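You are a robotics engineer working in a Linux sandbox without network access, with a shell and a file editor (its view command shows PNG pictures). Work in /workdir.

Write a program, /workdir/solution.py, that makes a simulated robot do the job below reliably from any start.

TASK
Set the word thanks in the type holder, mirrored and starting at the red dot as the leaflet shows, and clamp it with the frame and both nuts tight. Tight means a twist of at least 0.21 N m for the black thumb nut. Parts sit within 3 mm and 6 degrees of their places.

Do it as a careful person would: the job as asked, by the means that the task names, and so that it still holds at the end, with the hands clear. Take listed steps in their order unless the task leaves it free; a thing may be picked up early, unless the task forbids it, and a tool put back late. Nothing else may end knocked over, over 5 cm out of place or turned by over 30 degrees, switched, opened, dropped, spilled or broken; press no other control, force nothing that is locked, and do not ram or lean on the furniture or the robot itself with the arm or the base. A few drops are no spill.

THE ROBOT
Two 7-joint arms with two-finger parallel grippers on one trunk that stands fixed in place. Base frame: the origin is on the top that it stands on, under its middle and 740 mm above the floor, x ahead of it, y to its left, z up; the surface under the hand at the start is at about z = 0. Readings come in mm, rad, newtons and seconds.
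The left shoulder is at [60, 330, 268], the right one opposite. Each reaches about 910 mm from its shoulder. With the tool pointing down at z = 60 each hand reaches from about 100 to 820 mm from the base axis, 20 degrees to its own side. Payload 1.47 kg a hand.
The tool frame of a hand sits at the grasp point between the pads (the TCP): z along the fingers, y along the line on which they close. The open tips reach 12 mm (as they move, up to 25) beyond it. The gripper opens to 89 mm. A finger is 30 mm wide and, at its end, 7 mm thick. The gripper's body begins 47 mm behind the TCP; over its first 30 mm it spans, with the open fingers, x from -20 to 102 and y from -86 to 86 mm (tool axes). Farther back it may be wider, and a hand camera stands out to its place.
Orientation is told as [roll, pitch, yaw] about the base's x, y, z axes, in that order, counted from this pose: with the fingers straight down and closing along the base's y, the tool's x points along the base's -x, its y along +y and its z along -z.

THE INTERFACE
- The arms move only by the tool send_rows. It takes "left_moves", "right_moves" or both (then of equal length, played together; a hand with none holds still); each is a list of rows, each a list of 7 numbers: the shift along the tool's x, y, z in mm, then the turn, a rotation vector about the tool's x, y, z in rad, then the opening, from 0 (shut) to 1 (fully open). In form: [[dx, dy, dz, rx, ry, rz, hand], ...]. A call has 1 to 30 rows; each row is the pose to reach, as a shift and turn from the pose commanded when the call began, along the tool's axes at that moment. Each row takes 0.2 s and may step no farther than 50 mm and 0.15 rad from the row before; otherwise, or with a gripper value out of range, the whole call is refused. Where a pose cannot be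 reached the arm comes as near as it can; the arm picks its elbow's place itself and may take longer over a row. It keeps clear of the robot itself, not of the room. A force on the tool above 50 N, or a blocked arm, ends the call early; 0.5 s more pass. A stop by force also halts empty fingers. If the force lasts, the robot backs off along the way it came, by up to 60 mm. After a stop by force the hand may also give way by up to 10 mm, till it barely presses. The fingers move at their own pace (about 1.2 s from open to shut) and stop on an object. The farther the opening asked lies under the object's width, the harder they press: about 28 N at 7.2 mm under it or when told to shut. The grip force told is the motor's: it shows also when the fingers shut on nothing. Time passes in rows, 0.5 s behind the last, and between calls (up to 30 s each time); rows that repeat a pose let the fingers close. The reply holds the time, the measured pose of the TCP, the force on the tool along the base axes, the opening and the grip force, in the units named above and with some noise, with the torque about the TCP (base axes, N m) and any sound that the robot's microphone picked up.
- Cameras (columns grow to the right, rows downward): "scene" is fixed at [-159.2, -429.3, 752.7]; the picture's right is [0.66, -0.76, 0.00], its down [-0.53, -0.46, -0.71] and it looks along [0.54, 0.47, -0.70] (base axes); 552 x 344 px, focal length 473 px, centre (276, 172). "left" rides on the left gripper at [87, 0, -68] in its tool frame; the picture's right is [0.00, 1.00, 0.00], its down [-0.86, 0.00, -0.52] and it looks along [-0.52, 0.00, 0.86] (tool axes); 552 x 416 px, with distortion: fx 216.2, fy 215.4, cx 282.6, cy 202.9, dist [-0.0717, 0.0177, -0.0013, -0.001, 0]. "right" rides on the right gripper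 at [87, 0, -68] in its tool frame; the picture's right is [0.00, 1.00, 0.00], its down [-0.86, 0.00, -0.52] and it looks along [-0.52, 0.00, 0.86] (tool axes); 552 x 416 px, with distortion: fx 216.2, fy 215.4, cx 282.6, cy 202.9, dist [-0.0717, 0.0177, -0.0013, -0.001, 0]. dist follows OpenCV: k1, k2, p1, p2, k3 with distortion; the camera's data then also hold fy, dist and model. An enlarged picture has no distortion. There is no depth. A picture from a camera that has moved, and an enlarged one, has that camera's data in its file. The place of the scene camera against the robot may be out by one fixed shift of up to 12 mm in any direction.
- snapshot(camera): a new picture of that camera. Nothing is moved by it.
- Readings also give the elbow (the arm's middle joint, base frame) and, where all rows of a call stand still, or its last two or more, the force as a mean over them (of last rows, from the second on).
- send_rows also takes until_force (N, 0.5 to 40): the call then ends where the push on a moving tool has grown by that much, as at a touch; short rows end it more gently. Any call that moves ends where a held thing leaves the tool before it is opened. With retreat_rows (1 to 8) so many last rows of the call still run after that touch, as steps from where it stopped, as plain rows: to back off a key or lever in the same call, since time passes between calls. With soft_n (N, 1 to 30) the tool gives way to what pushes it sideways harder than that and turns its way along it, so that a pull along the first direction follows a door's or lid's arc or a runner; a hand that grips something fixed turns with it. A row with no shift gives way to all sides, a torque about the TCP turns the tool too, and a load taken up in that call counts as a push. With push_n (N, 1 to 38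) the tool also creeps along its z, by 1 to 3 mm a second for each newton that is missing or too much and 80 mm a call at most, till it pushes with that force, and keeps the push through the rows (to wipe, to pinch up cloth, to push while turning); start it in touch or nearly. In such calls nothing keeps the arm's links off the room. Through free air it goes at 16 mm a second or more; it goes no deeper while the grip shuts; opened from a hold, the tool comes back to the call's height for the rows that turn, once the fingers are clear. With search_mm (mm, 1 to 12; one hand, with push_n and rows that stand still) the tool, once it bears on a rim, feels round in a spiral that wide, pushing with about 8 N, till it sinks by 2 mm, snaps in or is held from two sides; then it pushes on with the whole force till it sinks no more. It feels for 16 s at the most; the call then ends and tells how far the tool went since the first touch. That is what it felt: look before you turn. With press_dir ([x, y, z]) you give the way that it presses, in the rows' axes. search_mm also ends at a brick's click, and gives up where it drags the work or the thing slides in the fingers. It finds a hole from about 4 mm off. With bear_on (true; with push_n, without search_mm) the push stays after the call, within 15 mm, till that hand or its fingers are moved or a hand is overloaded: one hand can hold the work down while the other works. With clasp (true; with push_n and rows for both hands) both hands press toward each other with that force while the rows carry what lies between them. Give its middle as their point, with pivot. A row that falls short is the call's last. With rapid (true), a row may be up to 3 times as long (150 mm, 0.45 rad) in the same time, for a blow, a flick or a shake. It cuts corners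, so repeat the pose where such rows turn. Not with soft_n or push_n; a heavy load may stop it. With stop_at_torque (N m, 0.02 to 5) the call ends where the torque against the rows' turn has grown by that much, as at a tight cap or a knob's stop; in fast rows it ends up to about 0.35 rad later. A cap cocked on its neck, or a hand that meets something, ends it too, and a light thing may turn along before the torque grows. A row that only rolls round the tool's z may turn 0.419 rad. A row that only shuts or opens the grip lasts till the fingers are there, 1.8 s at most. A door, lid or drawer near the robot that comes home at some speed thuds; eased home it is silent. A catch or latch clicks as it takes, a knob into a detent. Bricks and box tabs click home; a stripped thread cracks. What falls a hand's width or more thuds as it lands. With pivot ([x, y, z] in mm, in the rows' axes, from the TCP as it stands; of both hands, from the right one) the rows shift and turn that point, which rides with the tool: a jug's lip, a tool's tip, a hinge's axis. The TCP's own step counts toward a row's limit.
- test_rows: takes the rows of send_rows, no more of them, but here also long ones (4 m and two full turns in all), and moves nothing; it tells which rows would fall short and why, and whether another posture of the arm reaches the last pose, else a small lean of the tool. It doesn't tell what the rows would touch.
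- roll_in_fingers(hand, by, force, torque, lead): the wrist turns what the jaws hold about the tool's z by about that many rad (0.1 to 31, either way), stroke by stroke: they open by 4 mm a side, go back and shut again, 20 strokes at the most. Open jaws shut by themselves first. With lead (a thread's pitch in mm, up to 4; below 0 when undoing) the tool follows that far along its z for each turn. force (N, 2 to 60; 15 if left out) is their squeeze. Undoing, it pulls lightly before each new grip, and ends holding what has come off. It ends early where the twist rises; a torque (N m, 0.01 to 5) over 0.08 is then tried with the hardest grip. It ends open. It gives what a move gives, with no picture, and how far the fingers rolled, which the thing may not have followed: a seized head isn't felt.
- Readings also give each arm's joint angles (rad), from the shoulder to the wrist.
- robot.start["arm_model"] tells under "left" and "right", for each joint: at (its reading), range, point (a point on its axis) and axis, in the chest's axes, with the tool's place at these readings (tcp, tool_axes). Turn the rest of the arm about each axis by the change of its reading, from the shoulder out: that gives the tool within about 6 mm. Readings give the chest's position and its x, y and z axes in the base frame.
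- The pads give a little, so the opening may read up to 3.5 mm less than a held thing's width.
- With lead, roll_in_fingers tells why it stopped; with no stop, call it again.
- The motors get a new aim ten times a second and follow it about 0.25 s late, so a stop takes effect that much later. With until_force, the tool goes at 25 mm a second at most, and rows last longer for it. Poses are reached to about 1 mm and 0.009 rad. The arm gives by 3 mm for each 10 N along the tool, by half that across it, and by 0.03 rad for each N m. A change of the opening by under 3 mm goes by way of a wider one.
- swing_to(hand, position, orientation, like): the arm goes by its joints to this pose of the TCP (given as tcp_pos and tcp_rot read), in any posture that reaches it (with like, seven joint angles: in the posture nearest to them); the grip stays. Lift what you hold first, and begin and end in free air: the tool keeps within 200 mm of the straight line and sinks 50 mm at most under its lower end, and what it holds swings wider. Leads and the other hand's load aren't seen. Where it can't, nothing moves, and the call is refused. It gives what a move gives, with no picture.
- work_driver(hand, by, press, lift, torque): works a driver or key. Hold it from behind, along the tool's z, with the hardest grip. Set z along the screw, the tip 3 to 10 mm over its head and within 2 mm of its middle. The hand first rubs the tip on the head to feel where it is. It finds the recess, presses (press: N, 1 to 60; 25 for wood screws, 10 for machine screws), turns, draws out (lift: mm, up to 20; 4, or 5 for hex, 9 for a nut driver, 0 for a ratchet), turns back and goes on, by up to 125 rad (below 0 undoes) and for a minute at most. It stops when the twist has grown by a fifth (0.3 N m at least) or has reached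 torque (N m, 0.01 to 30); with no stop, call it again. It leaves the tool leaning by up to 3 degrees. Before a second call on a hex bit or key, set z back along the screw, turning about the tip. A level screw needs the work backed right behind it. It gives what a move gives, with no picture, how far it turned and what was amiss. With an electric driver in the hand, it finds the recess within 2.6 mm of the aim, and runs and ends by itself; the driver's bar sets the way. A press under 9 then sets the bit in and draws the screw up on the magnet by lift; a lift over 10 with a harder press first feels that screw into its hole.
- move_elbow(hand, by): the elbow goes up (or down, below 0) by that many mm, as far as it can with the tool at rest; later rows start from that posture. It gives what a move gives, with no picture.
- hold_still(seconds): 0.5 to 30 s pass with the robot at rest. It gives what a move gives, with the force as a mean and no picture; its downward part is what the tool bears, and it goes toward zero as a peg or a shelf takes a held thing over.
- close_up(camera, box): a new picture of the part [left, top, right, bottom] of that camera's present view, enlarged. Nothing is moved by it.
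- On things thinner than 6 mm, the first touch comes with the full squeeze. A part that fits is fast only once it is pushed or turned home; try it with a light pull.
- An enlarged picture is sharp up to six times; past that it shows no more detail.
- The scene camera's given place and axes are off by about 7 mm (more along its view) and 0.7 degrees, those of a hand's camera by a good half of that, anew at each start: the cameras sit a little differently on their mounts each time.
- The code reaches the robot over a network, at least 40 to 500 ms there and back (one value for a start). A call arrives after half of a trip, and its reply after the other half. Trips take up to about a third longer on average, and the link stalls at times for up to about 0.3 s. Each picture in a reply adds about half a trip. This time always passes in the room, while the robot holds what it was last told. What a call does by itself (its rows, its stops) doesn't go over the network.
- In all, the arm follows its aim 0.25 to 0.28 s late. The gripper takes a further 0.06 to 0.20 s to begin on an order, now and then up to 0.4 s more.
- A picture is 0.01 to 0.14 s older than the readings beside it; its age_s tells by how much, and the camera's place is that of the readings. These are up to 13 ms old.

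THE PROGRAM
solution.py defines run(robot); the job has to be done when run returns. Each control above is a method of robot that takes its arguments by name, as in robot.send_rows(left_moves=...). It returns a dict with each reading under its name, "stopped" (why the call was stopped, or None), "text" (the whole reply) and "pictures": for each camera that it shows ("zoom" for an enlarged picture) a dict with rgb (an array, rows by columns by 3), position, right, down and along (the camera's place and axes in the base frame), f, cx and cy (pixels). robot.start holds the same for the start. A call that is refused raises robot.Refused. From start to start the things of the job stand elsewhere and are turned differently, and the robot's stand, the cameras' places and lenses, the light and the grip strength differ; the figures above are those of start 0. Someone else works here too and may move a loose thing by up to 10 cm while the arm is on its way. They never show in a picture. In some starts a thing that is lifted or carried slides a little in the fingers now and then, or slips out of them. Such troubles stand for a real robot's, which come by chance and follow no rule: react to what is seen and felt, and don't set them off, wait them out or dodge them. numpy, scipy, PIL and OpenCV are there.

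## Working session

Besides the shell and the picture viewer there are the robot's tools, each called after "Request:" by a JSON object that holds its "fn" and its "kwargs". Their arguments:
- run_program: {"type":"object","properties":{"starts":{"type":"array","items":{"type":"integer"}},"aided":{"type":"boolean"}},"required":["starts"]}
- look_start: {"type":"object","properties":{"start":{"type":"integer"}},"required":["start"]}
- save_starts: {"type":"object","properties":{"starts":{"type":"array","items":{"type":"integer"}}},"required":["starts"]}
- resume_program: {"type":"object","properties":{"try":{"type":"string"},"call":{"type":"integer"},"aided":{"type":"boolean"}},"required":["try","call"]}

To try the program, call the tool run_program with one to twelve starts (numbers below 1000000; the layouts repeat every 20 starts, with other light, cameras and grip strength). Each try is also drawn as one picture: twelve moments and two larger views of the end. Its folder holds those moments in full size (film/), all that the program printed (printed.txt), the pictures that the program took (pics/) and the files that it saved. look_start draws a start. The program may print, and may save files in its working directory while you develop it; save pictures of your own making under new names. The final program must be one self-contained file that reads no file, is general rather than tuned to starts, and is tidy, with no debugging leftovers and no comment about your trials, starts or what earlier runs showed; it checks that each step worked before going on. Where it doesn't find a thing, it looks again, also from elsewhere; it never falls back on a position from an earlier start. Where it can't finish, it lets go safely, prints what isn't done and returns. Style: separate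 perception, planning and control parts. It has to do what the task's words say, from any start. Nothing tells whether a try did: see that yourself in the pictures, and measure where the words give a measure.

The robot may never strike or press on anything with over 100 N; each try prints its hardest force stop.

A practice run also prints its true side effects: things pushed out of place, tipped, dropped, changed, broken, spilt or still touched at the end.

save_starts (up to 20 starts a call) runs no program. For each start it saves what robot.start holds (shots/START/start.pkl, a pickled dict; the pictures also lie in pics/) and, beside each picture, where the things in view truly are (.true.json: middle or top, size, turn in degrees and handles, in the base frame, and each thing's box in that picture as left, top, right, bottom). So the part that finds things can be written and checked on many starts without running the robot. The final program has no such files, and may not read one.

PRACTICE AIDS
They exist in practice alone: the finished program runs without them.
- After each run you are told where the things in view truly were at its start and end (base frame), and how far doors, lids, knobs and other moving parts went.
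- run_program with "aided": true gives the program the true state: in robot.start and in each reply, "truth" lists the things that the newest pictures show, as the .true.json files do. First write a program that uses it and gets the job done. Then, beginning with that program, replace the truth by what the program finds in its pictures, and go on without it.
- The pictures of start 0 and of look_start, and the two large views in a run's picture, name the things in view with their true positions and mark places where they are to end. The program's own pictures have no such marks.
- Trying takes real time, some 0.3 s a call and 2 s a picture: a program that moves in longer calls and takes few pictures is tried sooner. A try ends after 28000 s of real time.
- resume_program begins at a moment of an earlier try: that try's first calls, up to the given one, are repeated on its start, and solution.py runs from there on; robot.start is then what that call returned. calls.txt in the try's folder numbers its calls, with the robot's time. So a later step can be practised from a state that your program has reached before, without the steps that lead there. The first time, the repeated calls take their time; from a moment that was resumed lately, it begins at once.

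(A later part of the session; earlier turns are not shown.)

Request:
{"fn": "run_program", "kwargs": {"starts": [0,1,2,3,4,5,8,9,10,12,13,17], "aided": true}}

```text
start 0: the program ran to its end; ended at 2075 s after 852 calls; force stops 0; side effects: none; picture: runs/049_start0/film.png
truly, at the start (base frame, mm): type holder middle [322.0, 4.0, 30.0], turned -88.0 degrees; letter t type middle [357.0, 155.0, 25.0], turned 7.0 degrees; letter h type middle [266.0, -173.0, 25.0], turned 129.0 degrees; letter a type middle [288.0, 214.0, 25.0], turned 137.0 degrees; letter n type middle [331.0, -203.0, 25.0], turned 18.0 degrees; letter k type middle [422.0, 245.0, 25.0], turned -11.0 degrees; letter s type middle [221.0, 236.0, 25.0], turned -110.0 degrees; blue clamp frame middle [447.0, 8.0, 21.0], turned -88.0 degrees; black thumb nut middle [398.0, -148.0, 15.0], turned 16.0 degrees; black thumb nut middle [408.0, -269.0, 15.0], turned -13.0 degrees; type project board middle [362.0, 5.0, 9.0], turned -88.0 degrees; leaflet middle [639.0, -3.0, 133.0], turned -90.0 degrees
truly, at the end (base frame, mm): type holder middle [322.0, 4.0, 30.0], turned -88.0 degrees; letter t type middle [323.0, -49.0, 37.0], turned -88.0 degrees; letter h type middle [323.0, -28.0, 37.0], turned 92.0 degrees; letter a type middle [322.0, -5.0, 37.0], turned -88.0 degrees; letter n type middle [321.0, 17.0, 37.0], turned 91.0 degrees; letter k type middle [321.0, 37.0, 37.0], turned -89.0 degrees; letter s type middle [321.0, 55.0, 37.0], turned 92.0 degrees; blue clamp frame middle [341.0, 0.0, 41.0], turned -88.0 degrees; black thumb nut middle [398.0, -148.0, 15.0], turned 16.0 degrees; black thumb nut middle [408.0, -269.0, 15.0], turned -13.0 degrees
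Setback: the letter H is no longer where it was.
Setback: the frame has slipped out of the fingers.
Setback: the left hand's move ended early (out of reach).
Setback: no hand can reach the frame where it is.
Setback: the frame could not be taken.
CRASH KeyboardInterrupt('dev time limit')

start 1: the program ran to its end; ended at 1295 s after 800 calls; force stops 0; side effects: none; picture: runs/049_start1/film.png
truly, at the start (base frame, mm): type holder middle [286.0, -45.0, 30.0], turned 88.0 degrees; letter t type middle [419.0, 144.0, 25.0], turned -55.0 degrees; letter h type middle [327.0, -211.0, 25.0], turned 117.0 degrees; letter a type middle [282.0, 119.0, 25.0], turned 19.0 degrees; letter n type middle [228.0, -243.0, 25.0], turned 13.0 degrees; letter k type middle [381.0, 363.0, 17.0], turned -121.0 degrees; letter s type middle [231.0, 275.0, 25.0], turned 152.0 degrees; blue clamp frame middle [455.0, -10.0, 21.0], turned -90.0 degrees; black thumb nut middle [379.0, -88.0, 15.0], turned 99.0 degrees; black thumb nut middle [412.0, -230.0, 15.0], turned 166.0 degrees; type project board middle [370.0, -10.0, 9.0], turned -90.0 degrees; leaflet middle [638.0, 77.0, 133.0], turned -92.0 degrees
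truly, at the end (base frame, mm): type holder middle [286.0, -45.0, 30.0], turned 88.0 degrees; letter t type middle [287.0, 8.0, 37.0], turned 88.0 degrees; letter h type middle [287.0, -13.0, 37.0], turned -92.0 degrees; letter a type middle [286.0, -36.0, 37.0], turned 88.0 degrees; letter n type middle [285.0, -58.0, 37.0], turned -92.0 degrees; letter k type middle [284.0, -78.0, 37.0], turned 88.0 degrees; letter s type middle [284.0, -97.0, 37.0], turned 86.0 degrees; blue clamp frame middle [285.0, -44.0, 35.0], turned 88.0 degrees; black thumb nut middle [379.0, -88.0, 15.0], turned 99.0 degrees; black thumb nut middle [412.0, -230.0, 15.0], turned 166.0 degrees; type project board middle [370.0, -10.0, 9.0], turned -90.0 degrees; leaflet middle [638.0, 77.0, 133.0], turned -92.0 degrees
Setback: the letter A has slipped out of the fingers.
Setback: the letter N has slipped out of the fingers.
Setback: the letter N is no longer where it was.
Setback: the letter N has slipped out of the fingers.
Setback: the frame has slipped out of the fingers.
Setback: the frame has slipped out of the fingers.
Setback: the frame has slipped out of the fingers.
Setback: the frame has slipped out of the fingers.
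CRASH KeyboardInterrupt('frame seated after 4 drops')

start 2: the program ran to its end; ended at 1699 s after 897 calls; force stops 0; side effects: none; picture: runs/049_start2/film.png
truly, at the start (base frame, mm): type holder middle [345.0, -24.0, 30.0], turned -95.0 degrees; letter t type middle [409.0, 141.0, 25.0], turned -63.0 degrees; letter h type middle [256.0, -187.0, 25.0], turned 69.0 degrees; letter a type middle [260.0, 213.0, 25.0], turned -149.0 degrees; letter n type middle [233.0, -286.0, 25.0], turned 36.0 degrees; letter k type middle [392.0, 263.0, 25.0], turned 35.0 degrees; letter s type middle [353.0, 327.0, 17.0], turned 153.0 degrees; blue clamp frame middle [455.0, -10.0, 21.0], turned -90.0 degrees; black thumb nut middle [432.0, -195.0, 15.0], turned -155.0 degrees; black thumb nut middle [397.0, -320.0, 11.0], turned -2.0 degrees; type project board middle [370.0, -10.0, 9.0], turned -90.0 degrees; leaflet middle [635.0, -10.0, 133.0], turned -90.0 degrees
truly, at the end (base frame, mm): type holder middle [345.0, -28.0, 30.0], turned -95.0 degrees; letter t type middle [340.0, -80.0, 37.0], turned -95.0 degrees; letter h type middle [342.0, -59.0, 37.0], turned -94.0 degrees; letter a type middle [344.0, -36.0, 37.0], turned -94.0 degrees; letter n type middle [345.0, -14.0, 37.0], turned 86.0 degrees; letter k type middle [347.0, 6.0, 37.0], turned -94.0 degrees; letter s type middle [349.0, 24.0, 37.0], turned -95.0 degrees; blue clamp frame middle [345.0, -28.0, 35.0], turned -95.0 degrees; black thumb nut middle [432.0, -194.0, 15.0], turned -155.0 degrees; black thumb nut middle [397.0, -321.0, 11.0], turned -2.0 degrees; type project board middle [370.0, -11.0, 9.0], turned -90.0 degrees; leaflet middle [635.0, -10.0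, 133.0], turned -90.0 degrees
Setback: the holder is no longer where it was.
Setback: the holder is no longer where it was.
Setback: the holder is no longer where it was.
Setback: the letter K does not go into the holder.
Setback: the frame has slipped out of the fingers.
Setback: the frame could not be taken.
CRASH KeyboardInterrupt('frame seated after 1 drops')

start 3: the program ran to its end; ended at 1948 s after 892 calls; force stops 0; side effects: none; picture: runs/049_start3/film.png
truly, at the start (base frame, mm): type holder middle [230.0, -10.0, 30.0], turned -90.0 degrees; letter t type middle [281.0, 154.0, 25.0], turned -48.0 degrees; letter h type middle [254.0, -197.0, 25.0], turned -131.0 degrees; letter a type middle [136.0, 112.0, 25.0], turned -57.0 degrees; letter n type middle [206.0, -339.0, 11.0], turned -76.0 degrees; letter k type middle [287.0, 261.0, 25.0], turned 37.0 degrees; letter s type middle [193.0, 227.0, 25.0], turned -22.0 degrees; blue clamp frame middle [355.0, -10.0, 21.0], turned -90.0 degrees; black thumb nut middle [300.0, -195.0, 15.0], turned 90.0 degrees; black thumb nut middle [280.0, -387.0, 7.0], turned -124.0 degrees; leaflet middle [538.0, -53.0, 133.0], turned -89.0 degrees; type project board middle [270.0, -10.0, 9.0], turned -90.0 degrees
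truly, at the end (base frame, mm): type holder middle [230.0, -10.0, 30.0], turned -90.0 degrees; letter t type middle [230.0, -63.0, 37.0], turned -90.0 degrees; letter h type middle [230.0, -42.0, 37.0], turned 90.0 degrees; letter a type middle [230.0, -19.0, 37.0], turned -90.0 degrees; letter n type middle [230.0, 3.0, 37.0], turned -89.0 degrees; letter k type middle [230.0, 24.0, 37.0], turned -90.0 degrees; letter s type middle [230.0, 42.0, 37.0], turned 90.0 degrees; blue clamp frame middle [250.0, -4.0, 41.0], turned 91.0 degrees; black thumb nut middle [300.0, -195.0, 15.0], turned 90.0 degrees; black thumb nut middle [280.0, -387.0, 7.0], turned -124.0 degrees; leaflet middle [538.0, -53.0, 133.0], turned -89.0 degrees; type project board middle [270.0, -10.0, 9.0], turned -90.0 degrees
Setback: the frame has slipped out of the fingers.
Setback: the fingers missed the frame.
Setback: the frame has slipped out of the fingers.
Setback: the frame has slipped out of the fingers.
Setback: the frame is no longer where it was.
CRASH KeyboardInterrupt('dev time limit')

start 4: the program ran to its end; ended at 1703 s after 708 calls; force stops 0; side effects: none; picture: runs/049_start4/film.png
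truly, at the start (base frame, mm): type holder middle [379.0, -21.0, 30.0], turned 93.0 degrees; letter t type middle [431.0, 133.0, 25.0], turned -53.0 degrees; letter h type middle [243.0, -215.0, 25.0], turned -27.0 degrees; letter a type middle [274.0, 74.0, 25.0], turned -103.0 degrees; letter n type middle [235.0, -275.0, 25.0], turned -114.0 degrees; letter k type middle [395.0, 186.0, 25.0], turned -29.0 degrees; letter s type middle [281.0, 239.0, 25.0], turned -131.0 degrees; blue clamp frame middle [459.0, -14.0, 21.0], turned -90.0 degrees; black thumb nut middle [433.0, -214.0, 15.0], turned 166.0 degrees; black thumb nut middle [416.0, -387.0, 7.0], turned 99.0 degrees; leaflet middle [641.0, -1.0, 133.0], turned -90.0 degrees; type project board middle [374.0, -14.0, 9.0], turned -90.0 degrees
truly, at the end (base frame, mm): type holder middle [379.0, -21.0, 30.0], turned 93.0 degrees; letter t type middle [376.0, 32.0, 37.0], turned 93.0 degrees; letter h type middle [377.0, 11.0, 37.0], turned -87.0 degrees; letter a type middle [379.0, -13.0, 37.0], turned 93.0 degrees; letter n type middle [380.0, -34.0, 37.0], turned 93.0 degrees; letter k type middle [381.0, -55.0, 37.0], turned 93.0 degrees; letter s type middle [383.0, -73.0, 37.0], turned 93.0 degrees; blue clamp frame middle [389.0, -19.0, 46.0], turned -87.0 degrees; black thumb nut middle [433.0, -214.0, 15.0], turned 166.0 degrees; black thumb nut middle [416.0, -387.0, 7.0], turned 99.0 degrees; type project board middle [374.0, -14.0, 9.0], turned -90.0 degrees
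Setback: the frame has slipped out of the fingers.
Setback: no hand can reach the frame where it is.
Setback: the frame could not be taken.
CRASH KeyboardInterrupt('dev time limit')

start 5: the program ran to its end; ended at 1115 s after 653 calls; force stops 0; side effects: none; picture: runs/049_start5/film.png
truly, at the start (base frame, mm): type holder middle [209.0, -113.0, 28.0], turned -120.0 degrees; letter t type middle [385.0, 96.0, 25.0], turned 144.0 degrees; letter h type middle [339.0, -250.0, 25.0], turned -156.0 degrees; letter a type middle [294.0, 117.0, 25.0], turned -36.0 degrees; letter n type middle [251.0, -304.0, 25.0], turned 60.0 degrees; letter k type middle [360.0, 158.0, 25.0], turned 47.0 degrees; letter s type middle [414.0, 246.0, 17.0], turned -91.0 degrees; blue clamp frame middle [455.0, -110.0, 21.0], turned -90.0 degrees; black thumb nut middle [390.0, -255.0, 15.0], turned 106.0 degrees; black thumb nut middle [365.0, -347.0, 15.0], turned 81.0 degrees; leaflet middle [635.0, -125.0, 133.0], turned -91.0 degrees; type project board middle [370.0, -110.0, 9.0], turned -90.0 degrees
truly, at the end (base frame, mm): type holder middle [208.0, -113.0, 28.0], turned -120.0 degrees; letter t type middle [181.0, -158.0, 34.0], turned -120.0 degrees; letter h type middle [192.0, -139.0, 34.0], turned -120.0 degrees; letter a type middle [204.0, -119.0, 35.0], turned -120.0 degrees; letter n type middle [215.0, -101.0, 36.0], turned 60.0 degrees; letter k type middle [225.0, -83.0, 37.0], turned -120.0 degrees; letter s type middle [234.0, -67.0, 38.0], turned -120.0 degrees; blue clamp frame middle [208.0, -112.0, 33.0], turned 60.0 degrees; black thumb nut middle [390.0, -255.0, 15.0], turned 106.0 degrees; black thumb nut middle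 [365.0, -347.0, 15.0], turned 81.0 degrees; type project board middle [370.0, -110.0, 9.0], turned -90.0 degrees; leaflet middle [635.0, -125.0, 133.0], turned -91.0 degrees
Setback: the letter A is no longer where it was.
Setback: the frame has slipped out of the fingers.
Setback: the frame has slipped out of the fingers.
Setback: the frame has slipped out of the fingers.
Setback: the frame has slipped out of the fingers.
Setback: the frame has slipped out of the fingers.
Setback: the frame has slipped out of the fingers.
CRASH KeyboardInterrupt('frame seated after 4 drops')

start 8: the program ran to its end; ended at 1271 s after 647 calls; force stops 0; side effects: none; picture: runs/049_start8/film.png
truly, at the start (base frame, mm): type holder middle [289.0, 126.0, 30.0], turned 117.0 degrees; letter t type middle [328.0, 288.0, 25.0], turned 19.0 degrees; letter h type middle [281.0, -37.0, 25.0], turned 86.0 degrees; letter a type middle [277.0, 291.0, 25.0], turned 28.0 degrees; letter n type middle [176.0, -251.0, 17.0], turned -105.0 degrees; letter k type middle [403.0, 332.0, 25.0], turned 81.0 degrees; letter s type middle [279.0, 375.0, 25.0], turned -157.0 degrees; blue clamp frame middle [453.0, 104.0, 21.0], turned -89.0 degrees; black thumb nut middle [405.0, -116.0, 15.0], turned 40.0 degrees; black thumb nut middle [337.0, -266.0, 7.0], turned -118.0 degrees; type project board middle [368.0, 104.0, 9.0], turned -89.0 degrees; leaflet middle [640.0, 63.0, 133.0], turned -89.0 degrees
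truly, at the end (base frame, mm): type holder middle [289.0, 126.0, 30.0], turned 117.0 degrees; letter t type middle [264.0, 173.0, 37.0], turned 117.0 degrees; letter h type middle [274.0, 155.0, 37.0], turned 117.0 degrees; letter a type middle [285.0, 134.0, 37.0], turned 117.0 degrees; letter n type middle [294.0, 114.0, 37.0], turned 117.0 degrees; letter k type middle [303.0, 96.0, 37.0], turned 117.0 degrees; letter s type middle [312.0, 79.0, 37.0], turned 116.0 degrees; blue clamp frame middle [288.0, 126.0, 35.0], turned -63.0 degrees; black thumb nut middle [405.0, -116.0, 15.0], turned 40.0 degrees; black thumb nut middle [337.0, -266.0, 7.0], turned -118.0 degrees; type project board middle [368.0, 104.0, 9.0], turned -89.0 degrees; leaflet middle [640.0, 63.0, 133.0], turned -89.0 degrees
Setback: the frame has slipped out of the fingers.
Setback: no hand can reach the frame where it is.
Setback: the frame has slipped out of the fingers.
CRASH KeyboardInterrupt('frame seated after 2 drops')

start 9: the program ran to its end; ended at 920 s after 595 calls; force stops 0; side effects: none; picture: runs/049_start9/film.png
truly, at the start (base frame, mm): type holder middle [211.0, -2.0, 27.0], turned -93.0 degrees; letter t type middle [399.0, 126.0, 25.0], turned -73.0 degrees; letter h type middle [363.0, -256.0, 25.0], turned 162.0 degrees; letter a type middle [323.0, 202.0, 25.0], turned -104.0 degrees; letter n type middle [288.0, -289.0, 25.0], turned 169.0 degrees; letter k type middle [388.0, 262.0, 25.0], turned 31.0 degrees; letter s type middle [310.0, 287.0, 25.0], turned -74.0 degrees; blue clamp frame middle [455.0, -10.0, 21.0], turned -90.0 degrees; black thumb nut middle [381.0, -145.0, 15.0], turned -105.0 degrees; black thumb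 nut middle [422.0, -302.0, 15.0], turned -75.0 degrees; leaflet middle [635.0, 23.0, 133.0], turned -89.0 degrees; type project board middle [370.0, -10.0, 9.0], turned -90.0 degrees
truly, at the end (base frame, mm): type holder middle [210.0, -2.0, 27.0], turned -92.0 degrees; letter t type middle [206.0, -55.0, 34.0], turned -92.0 degrees; letter h type middle [207.0, -34.0, 34.0], turned -92.0 degrees; letter a type middle [208.0, -11.0, 34.0], turned -92.0 degrees; letter n type middle [208.0, 11.0, 34.0], turned -92.0 degrees; letter k type middle [209.0, 31.0, 35.0], turned -92.0 degrees; letter s type middle [210.0, 49.0, 35.0], turned -92.0 degrees; blue clamp frame middle [209.0, -3.0, 32.0], turned 88.0 degrees; black thumb nut middle [381.0, -145.0, 15.0], turned -105.0 degrees; black thumb nut middle [422.0, -302.0, 15.0], turned -75.0 degrees; type project board middle [370.0, -10.0, 9.0], turned -90.0 degrees; leaflet middle [635.0, 23.0, 133.0], turned -89.0 degrees
Setback: the holder with its red dot was not found.
Setback: the holder with its red dot was not found.
Setback: the frame has slipped out of the fingers.
Setback: the frame has slipped out of the fingers.
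Setback: the frame has slipped out of the fingers.
Setback: the frame has slipped out of the fingers.
CRASH KeyboardInterrupt('frame seated after 4 drops')

start 10: the program ran to its end; ended at 1345 s after 687 calls; force stops 0; side effects: none; picture: runs/049_start10/film.png
truly, at the start (base frame, mm): type holder middle [280.0, 90.0, 30.0], turned -90.0 degrees; letter t type middle [316.0, 335.0, 25.0], turned -166.0 degrees; letter h type middle [205.0, -86.0, 25.0], turned 92.0 degrees; letter a type middle [248.0, 315.0, 25.0], turned 98.0 degrees; letter n type middle [248.0, -178.0, 25.0], turned -4.0 degrees; letter k type middle [386.0, 443.0, 17.0], turned -111.0 degrees; letter s type middle [212.0, 372.0, 25.0], turned -32.0 degrees; blue clamp frame middle [405.0, 90.0, 21.0], turned -90.0 degrees; black thumb nut middle [350.0, -35.0, 15.0], turned -70.0 degrees; black thumb nut middle [373.0, -195.0, 15.0], turned 10.0 degrees; leaflet middle [584.0, 17.0, 133.0], turned -88.0 degrees; type project board middle [320.0, 90.0, 9.0], turned -90.0 degrees
truly, at the end (base frame, mm): type holder middle [280.0, 89.0, 30.0], turned -90.0 degrees; letter t type middle [280.0, 37.0, 37.0], turned -90.0 degrees; letter h type middle [279.0, 58.0, 37.0], turned -90.0 degrees; letter a type middle [280.0, 81.0, 37.0], turned -90.0 degrees; letter n type middle [280.0, 103.0, 37.0], turned 90.0 degrees; letter k type middle [280.0, 123.0, 37.0], turned -90.0 degrees; letter s type middle [280.0, 141.0, 37.0], turned -91.0 degrees; blue clamp frame middle [300.0, 105.0, 41.0], turned -90.0 degrees; black thumb nut middle [350.0, -35.0, 15.0], turned -70.0 degrees; black thumb nut middle [373.0, -195.0, 15.0], turned 10.0 degrees
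Setback: the frame has slipped out of the fingers.
Setback: the frame has slipped out of the fingers.
Setback: no hand can reach the frame where it is.
Setback: no hand can reach the frame where it is.
Setback: no hand can reach the frame where it is.
Setback: no hand can reach the frame where it is.
Setback: no hand can reach the frame where it is.
Setback: no hand can reach the frame where it is.
Setback: no hand can reach the frame where it is.
Setback: no hand can reach the frame where it is.
Setback: no hand can reach the frame where it is.
Not done: the frame is not in its place; the nut is not in its place; the nut is not in it

start 12: the program ran to its end; ended at 982 s after 482 calls; force stops 0; side effects: none; picture: runs/049_start12/film.png
truly, at the start (base frame, mm): type holder middle [215.0, 25.0, 28.0], turned -96.0 degrees; letter t type middle [372.0, 137.0, 25.0], turned -109.0 degrees; letter h type middle [331.0, -177.0, 25.0], turned -77.0 degrees; letter a type middle [261.0, 208.0, 25.0], turned -103.0 degrees; letter n type middle [218.0, -243.0, 22.0], turned 116.0 degrees; letter k type middle [395.0, 350.0, 17.0], turned 155.0 degrees; letter s type middle [275.0, 322.0, 17.0], turned -103.0 degrees; blue clamp frame middle [458.0, -17.0, 21.0], turned -89.0 degrees; black thumb nut middle [439.0, -190.0, 15.0], turned 14.0 degrees; black thumb nut middle [378.0, -278.0, 15.0], turned 105.0 degrees; type project board middle [373.0, -18.0, 9.0], turned -89.0 degrees; leaflet middle [635.0, -10.0, 133.0], turned -90.0 degrees
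truly, at the end (base frame, mm): type holder middle [214.0, 25.0, 28.0], turned -96.0 degrees; letter t type middle [207.0, -28.0, 34.0], turned -96.0 degrees; letter h type middle [209.0, -7.0, 34.0], turned 84.0 degrees; letter a type middle [211.0, 17.0, 35.0], turned -96.0 degrees; letter n type middle [213.0, 38.0, 35.0], turned 84.0 degrees; letter k type middle [216.0, 58.0, 36.0], turned -96.0 degrees; letter s type middle [218.0, 76.0, 36.0], turned 84.0 degrees; blue clamp frame middle [213.0, 24.0, 33.0], turned 84.0 degrees; black thumb nut middle [439.0, -190.0, 15.0], turned 14.0 degrees; black thumb nut middle [379.0, -278.0, 15.0], turned 105.0 degrees; type project board middle [373.0, -18.0, 9.0], turned -89.0 degrees; leaflet middle [635.0, -10.0, 133.0], turned -90.0 degrees
Setback: the frame has slipped out of the fingers.
Setback: the frame is no longer where it was.
Setback: the frame has slipped out of the fingers.
Setback: the frame has slipped out of the fingers.
Setback: the frame has slipped out of the fingers.
CRASH KeyboardInterrupt('frame seated after 4 drops')

start 13: the program ran to its end; ended at 897 s after 547 calls; force stops 0; side effects: none; picture: runs/049_start13/film.png
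truly, at the start (base frame, mm): type holder middle [239.0, 105.0, 30.0], turned 139.0 degrees; letter t type middle [381.0, 262.0, 25.0], turned -58.0 degrees; letter h type middle [202.0, -61.0, 25.0], turned 76.0 degrees; letter a type middle [317.0, 294.0, 25.0], turned 51.0 degrees; letter n type middle [303.0, -143.0, 25.0], turned -159.0 degrees; letter k type middle [388.0, 339.0, 25.0], turned 12.0 degrees; letter s type middle [208.0, 448.0, 17.0], turned -109.0 degrees; blue clamp frame middle [405.0, 90.0, 21.0], turned -90.0 degrees; black thumb nut middle [380.0, -103.0, 15.0], turned 66.0 degrees; black thumb nut middle [381.0, -182.0, 15.0], turned 8.0 degrees; leaflet middle [588.0, 69.0, 133.0], turned -91.0 degrees; type project board middle [320.0, 90.0, 9.0], turned -90.0 degrees
truly, at the end (base frame, mm): type holder middle [239.0, 105.0, 30.0], turned 139.0 degrees; letter t type middle [199.0, 140.0, 37.0], turned 139.0 degrees; letter h type middle [215.0, 126.0, 37.0], turned -41.0 degrees; letter a type middle [233.0, 111.0, 37.0], turned 139.0 degrees; letter n type middle [249.0, 97.0, 37.0], turned -41.0 degrees; letter k type middle [264.0, 83.0, 37.0], turned 139.0 degrees; letter s type middle [278.0, 71.0, 37.0], turned 139.0 degrees; blue clamp frame middle [238.0, 106.0, 35.0], turned -41.0 degrees; black thumb nut middle [380.0, -103.0, 15.0], turned 66.0 degrees; black thumb nut middle [381.0, -182.0, 15.0], turned 7.0 degrees; type project board middle [320.0, 90.0, 9.0], turned -90.0 degrees; leaflet middle [588.0, 69.0, 133.0], turned -91.0 degrees
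Setback: the letter T is no longer where it was.
Setback: the frame has slipped out of the fingers.
Setback: the frame has slipped out of the fingers.
Setback: the frame has slipped out of the fingers.
Setback: the frame has slipped out of the fingers.
CRASH KeyboardInterrupt('frame seated after 4 drops')

start 17: the program ran to its end; ended at 1065 s after 669 calls; force stops 0; side effects: none; picture: runs/049_start17/film.png
truly, at the start (base frame, mm): type holder middle [187.0, -2.0, 30.0], turned 55.0 degrees; letter t type middle [329.0, 173.0, 25.0], turned 179.0 degrees; letter h type middle [252.0, -171.0, 25.0], turned 168.0 degrees; letter a type middle [269.0, 150.0, 25.0], turned 73.0 degrees; letter n type middle [195.0, -262.0, 25.0], turned 25.0 degrees; letter k type middle [308.0, 341.0, 17.0], turned -62.0 degrees; letter s type middle [292.0, 229.0, 25.0], turned -47.0 degrees; blue clamp frame middle [401.0, -18.0, 21.0], turned -91.0 degrees; black thumb nut middle [299.0, -242.0, 15.0], turned 174.0 degrees; black thumb nut middle [338.0, -293.0, 15.0], turned 40.0 degrees; leaflet middle [585.0, -10.0, 133.0], turned -90.0 degrees; type project board middle [316.0, -16.0, 9.0], turned -91.0 degrees
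truly, at the end (base frame, mm): type holder middle [187.0, -2.0, 29.0], turned 55.0 degrees; letter t type middle [217.0, 41.0, 37.0], turned 55.0 degrees; letter h type middle [205.0, 24.0, 37.0], turned -125.0 degrees; letter a type middle [192.0, 5.0, 37.0], turned 55.0 degrees; letter n type middle [179.0, -13.0, 37.0], turned 56.0 degrees; letter k type middle [168.0, -30.0, 37.0], turned 56.0 degrees; letter s type middle [158.0, -45.0, 37.0], turned 56.0 degrees; blue clamp frame middle [188.0, -1.0, 34.0], turned 55.0 degrees; black thumb nut middle [299.0, -242.0, 15.0], turned 174.0 degrees; black thumb nut middle [338.0, -293.0, 15.0], turned 40.0 degrees; type project board middle [316.0, -15.0, 9.0], turned -91.0 degrees; leaflet middle [585.0, -10.0, 133.0], turned -90.0 degrees
Setback: the letter H has slipped out of the fingers.
Setback: the frame has slipped out of the fingers.
Setback: the frame has slipped out of the fingers.
Setback: the frame has slipped out of the fingers.
Setback: the frame has slipped out of the fingers.
Setback: the frame has slipped out of the fingers.
Setback: the frame has slipped out of the fingers.
Setback: the frame has slipped out of the fingers.
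CRASH KeyboardInterrupt('frame seated after 4 drops')
```

```bash
cd /workdir; ls src dev; wc -l src/*.py; cat dev/build.sh
```

```text
dev:
P1.pkl
P2.pkl
P5.pkl
P6.pkl
all.sh
base0.py
build.sh
cal0.py
cal1.py
cal2.py
crop.py
ed.py
fit_arm.py
he.pkl
layouts.pkl
lg.sh
lib.py
m.png
m0.png
m1.png
m2.png
meas.py
meas1.py
meas2.py
meas3.py
meas4.py
meas5.py
meas6.py
mk_layouts.py
mkset.py
mont.py
o1.txt
o2.txt
pd.pkl
probe_lib.py
resume.txt
scenes0.png
scenes1.png
scenes2.png
scenes3.png
seen.py
set.pkl
show.py
sim.py
slips.py
sum.py
survey.py
t.py
t1.py
t2.py
t_cal.py
t_col.py
t_falls.py
t_flip.py
t_fr.py
t_fr2.py
t_fr3.py
t_fr4.py
t_fr5.py
t_frame.py
t_grip.py
t_hold.py
t_id.py
t_land.py
t_load.py
t_nut.py
t_nutflip.py
t_nutflip2.py
t_rec.py
t_reg.py
t_res.py
t_route.py
t_seats.py
t_self.py
t_start.py
t_start2.py
t_survey.py
t_way.py
t_way2.py
x_26.py
x_collect.py
x_collect2.py
x_elbow.py
x_probe.py
x_probe2.py
x_up.py
z_debug.py
z_drop.py
z_drop2.py
z_exp.py
z_resume.py
z_stop.py

src:
a_base.py
b_shapes.py
c_see.py
d_arm.py
e_plan.py
f_hand.py
g_job.py
   111 src/a_base.py
   338 src/b_shapes.py
   541 src/c_see.py
   102 src/d_arm.py
   414 src/e_plan.py
   166 src/f_hand.py
   483 src/g_job.py
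  2155 total
#!/bin/bash
# build.sh [extra dev files]  (no args: final build)
cd /workdir; cat src/*.py "$@" > solution.py; python3 -c "import solution" && wc -l solution.py; rm -rf __pycache__
```

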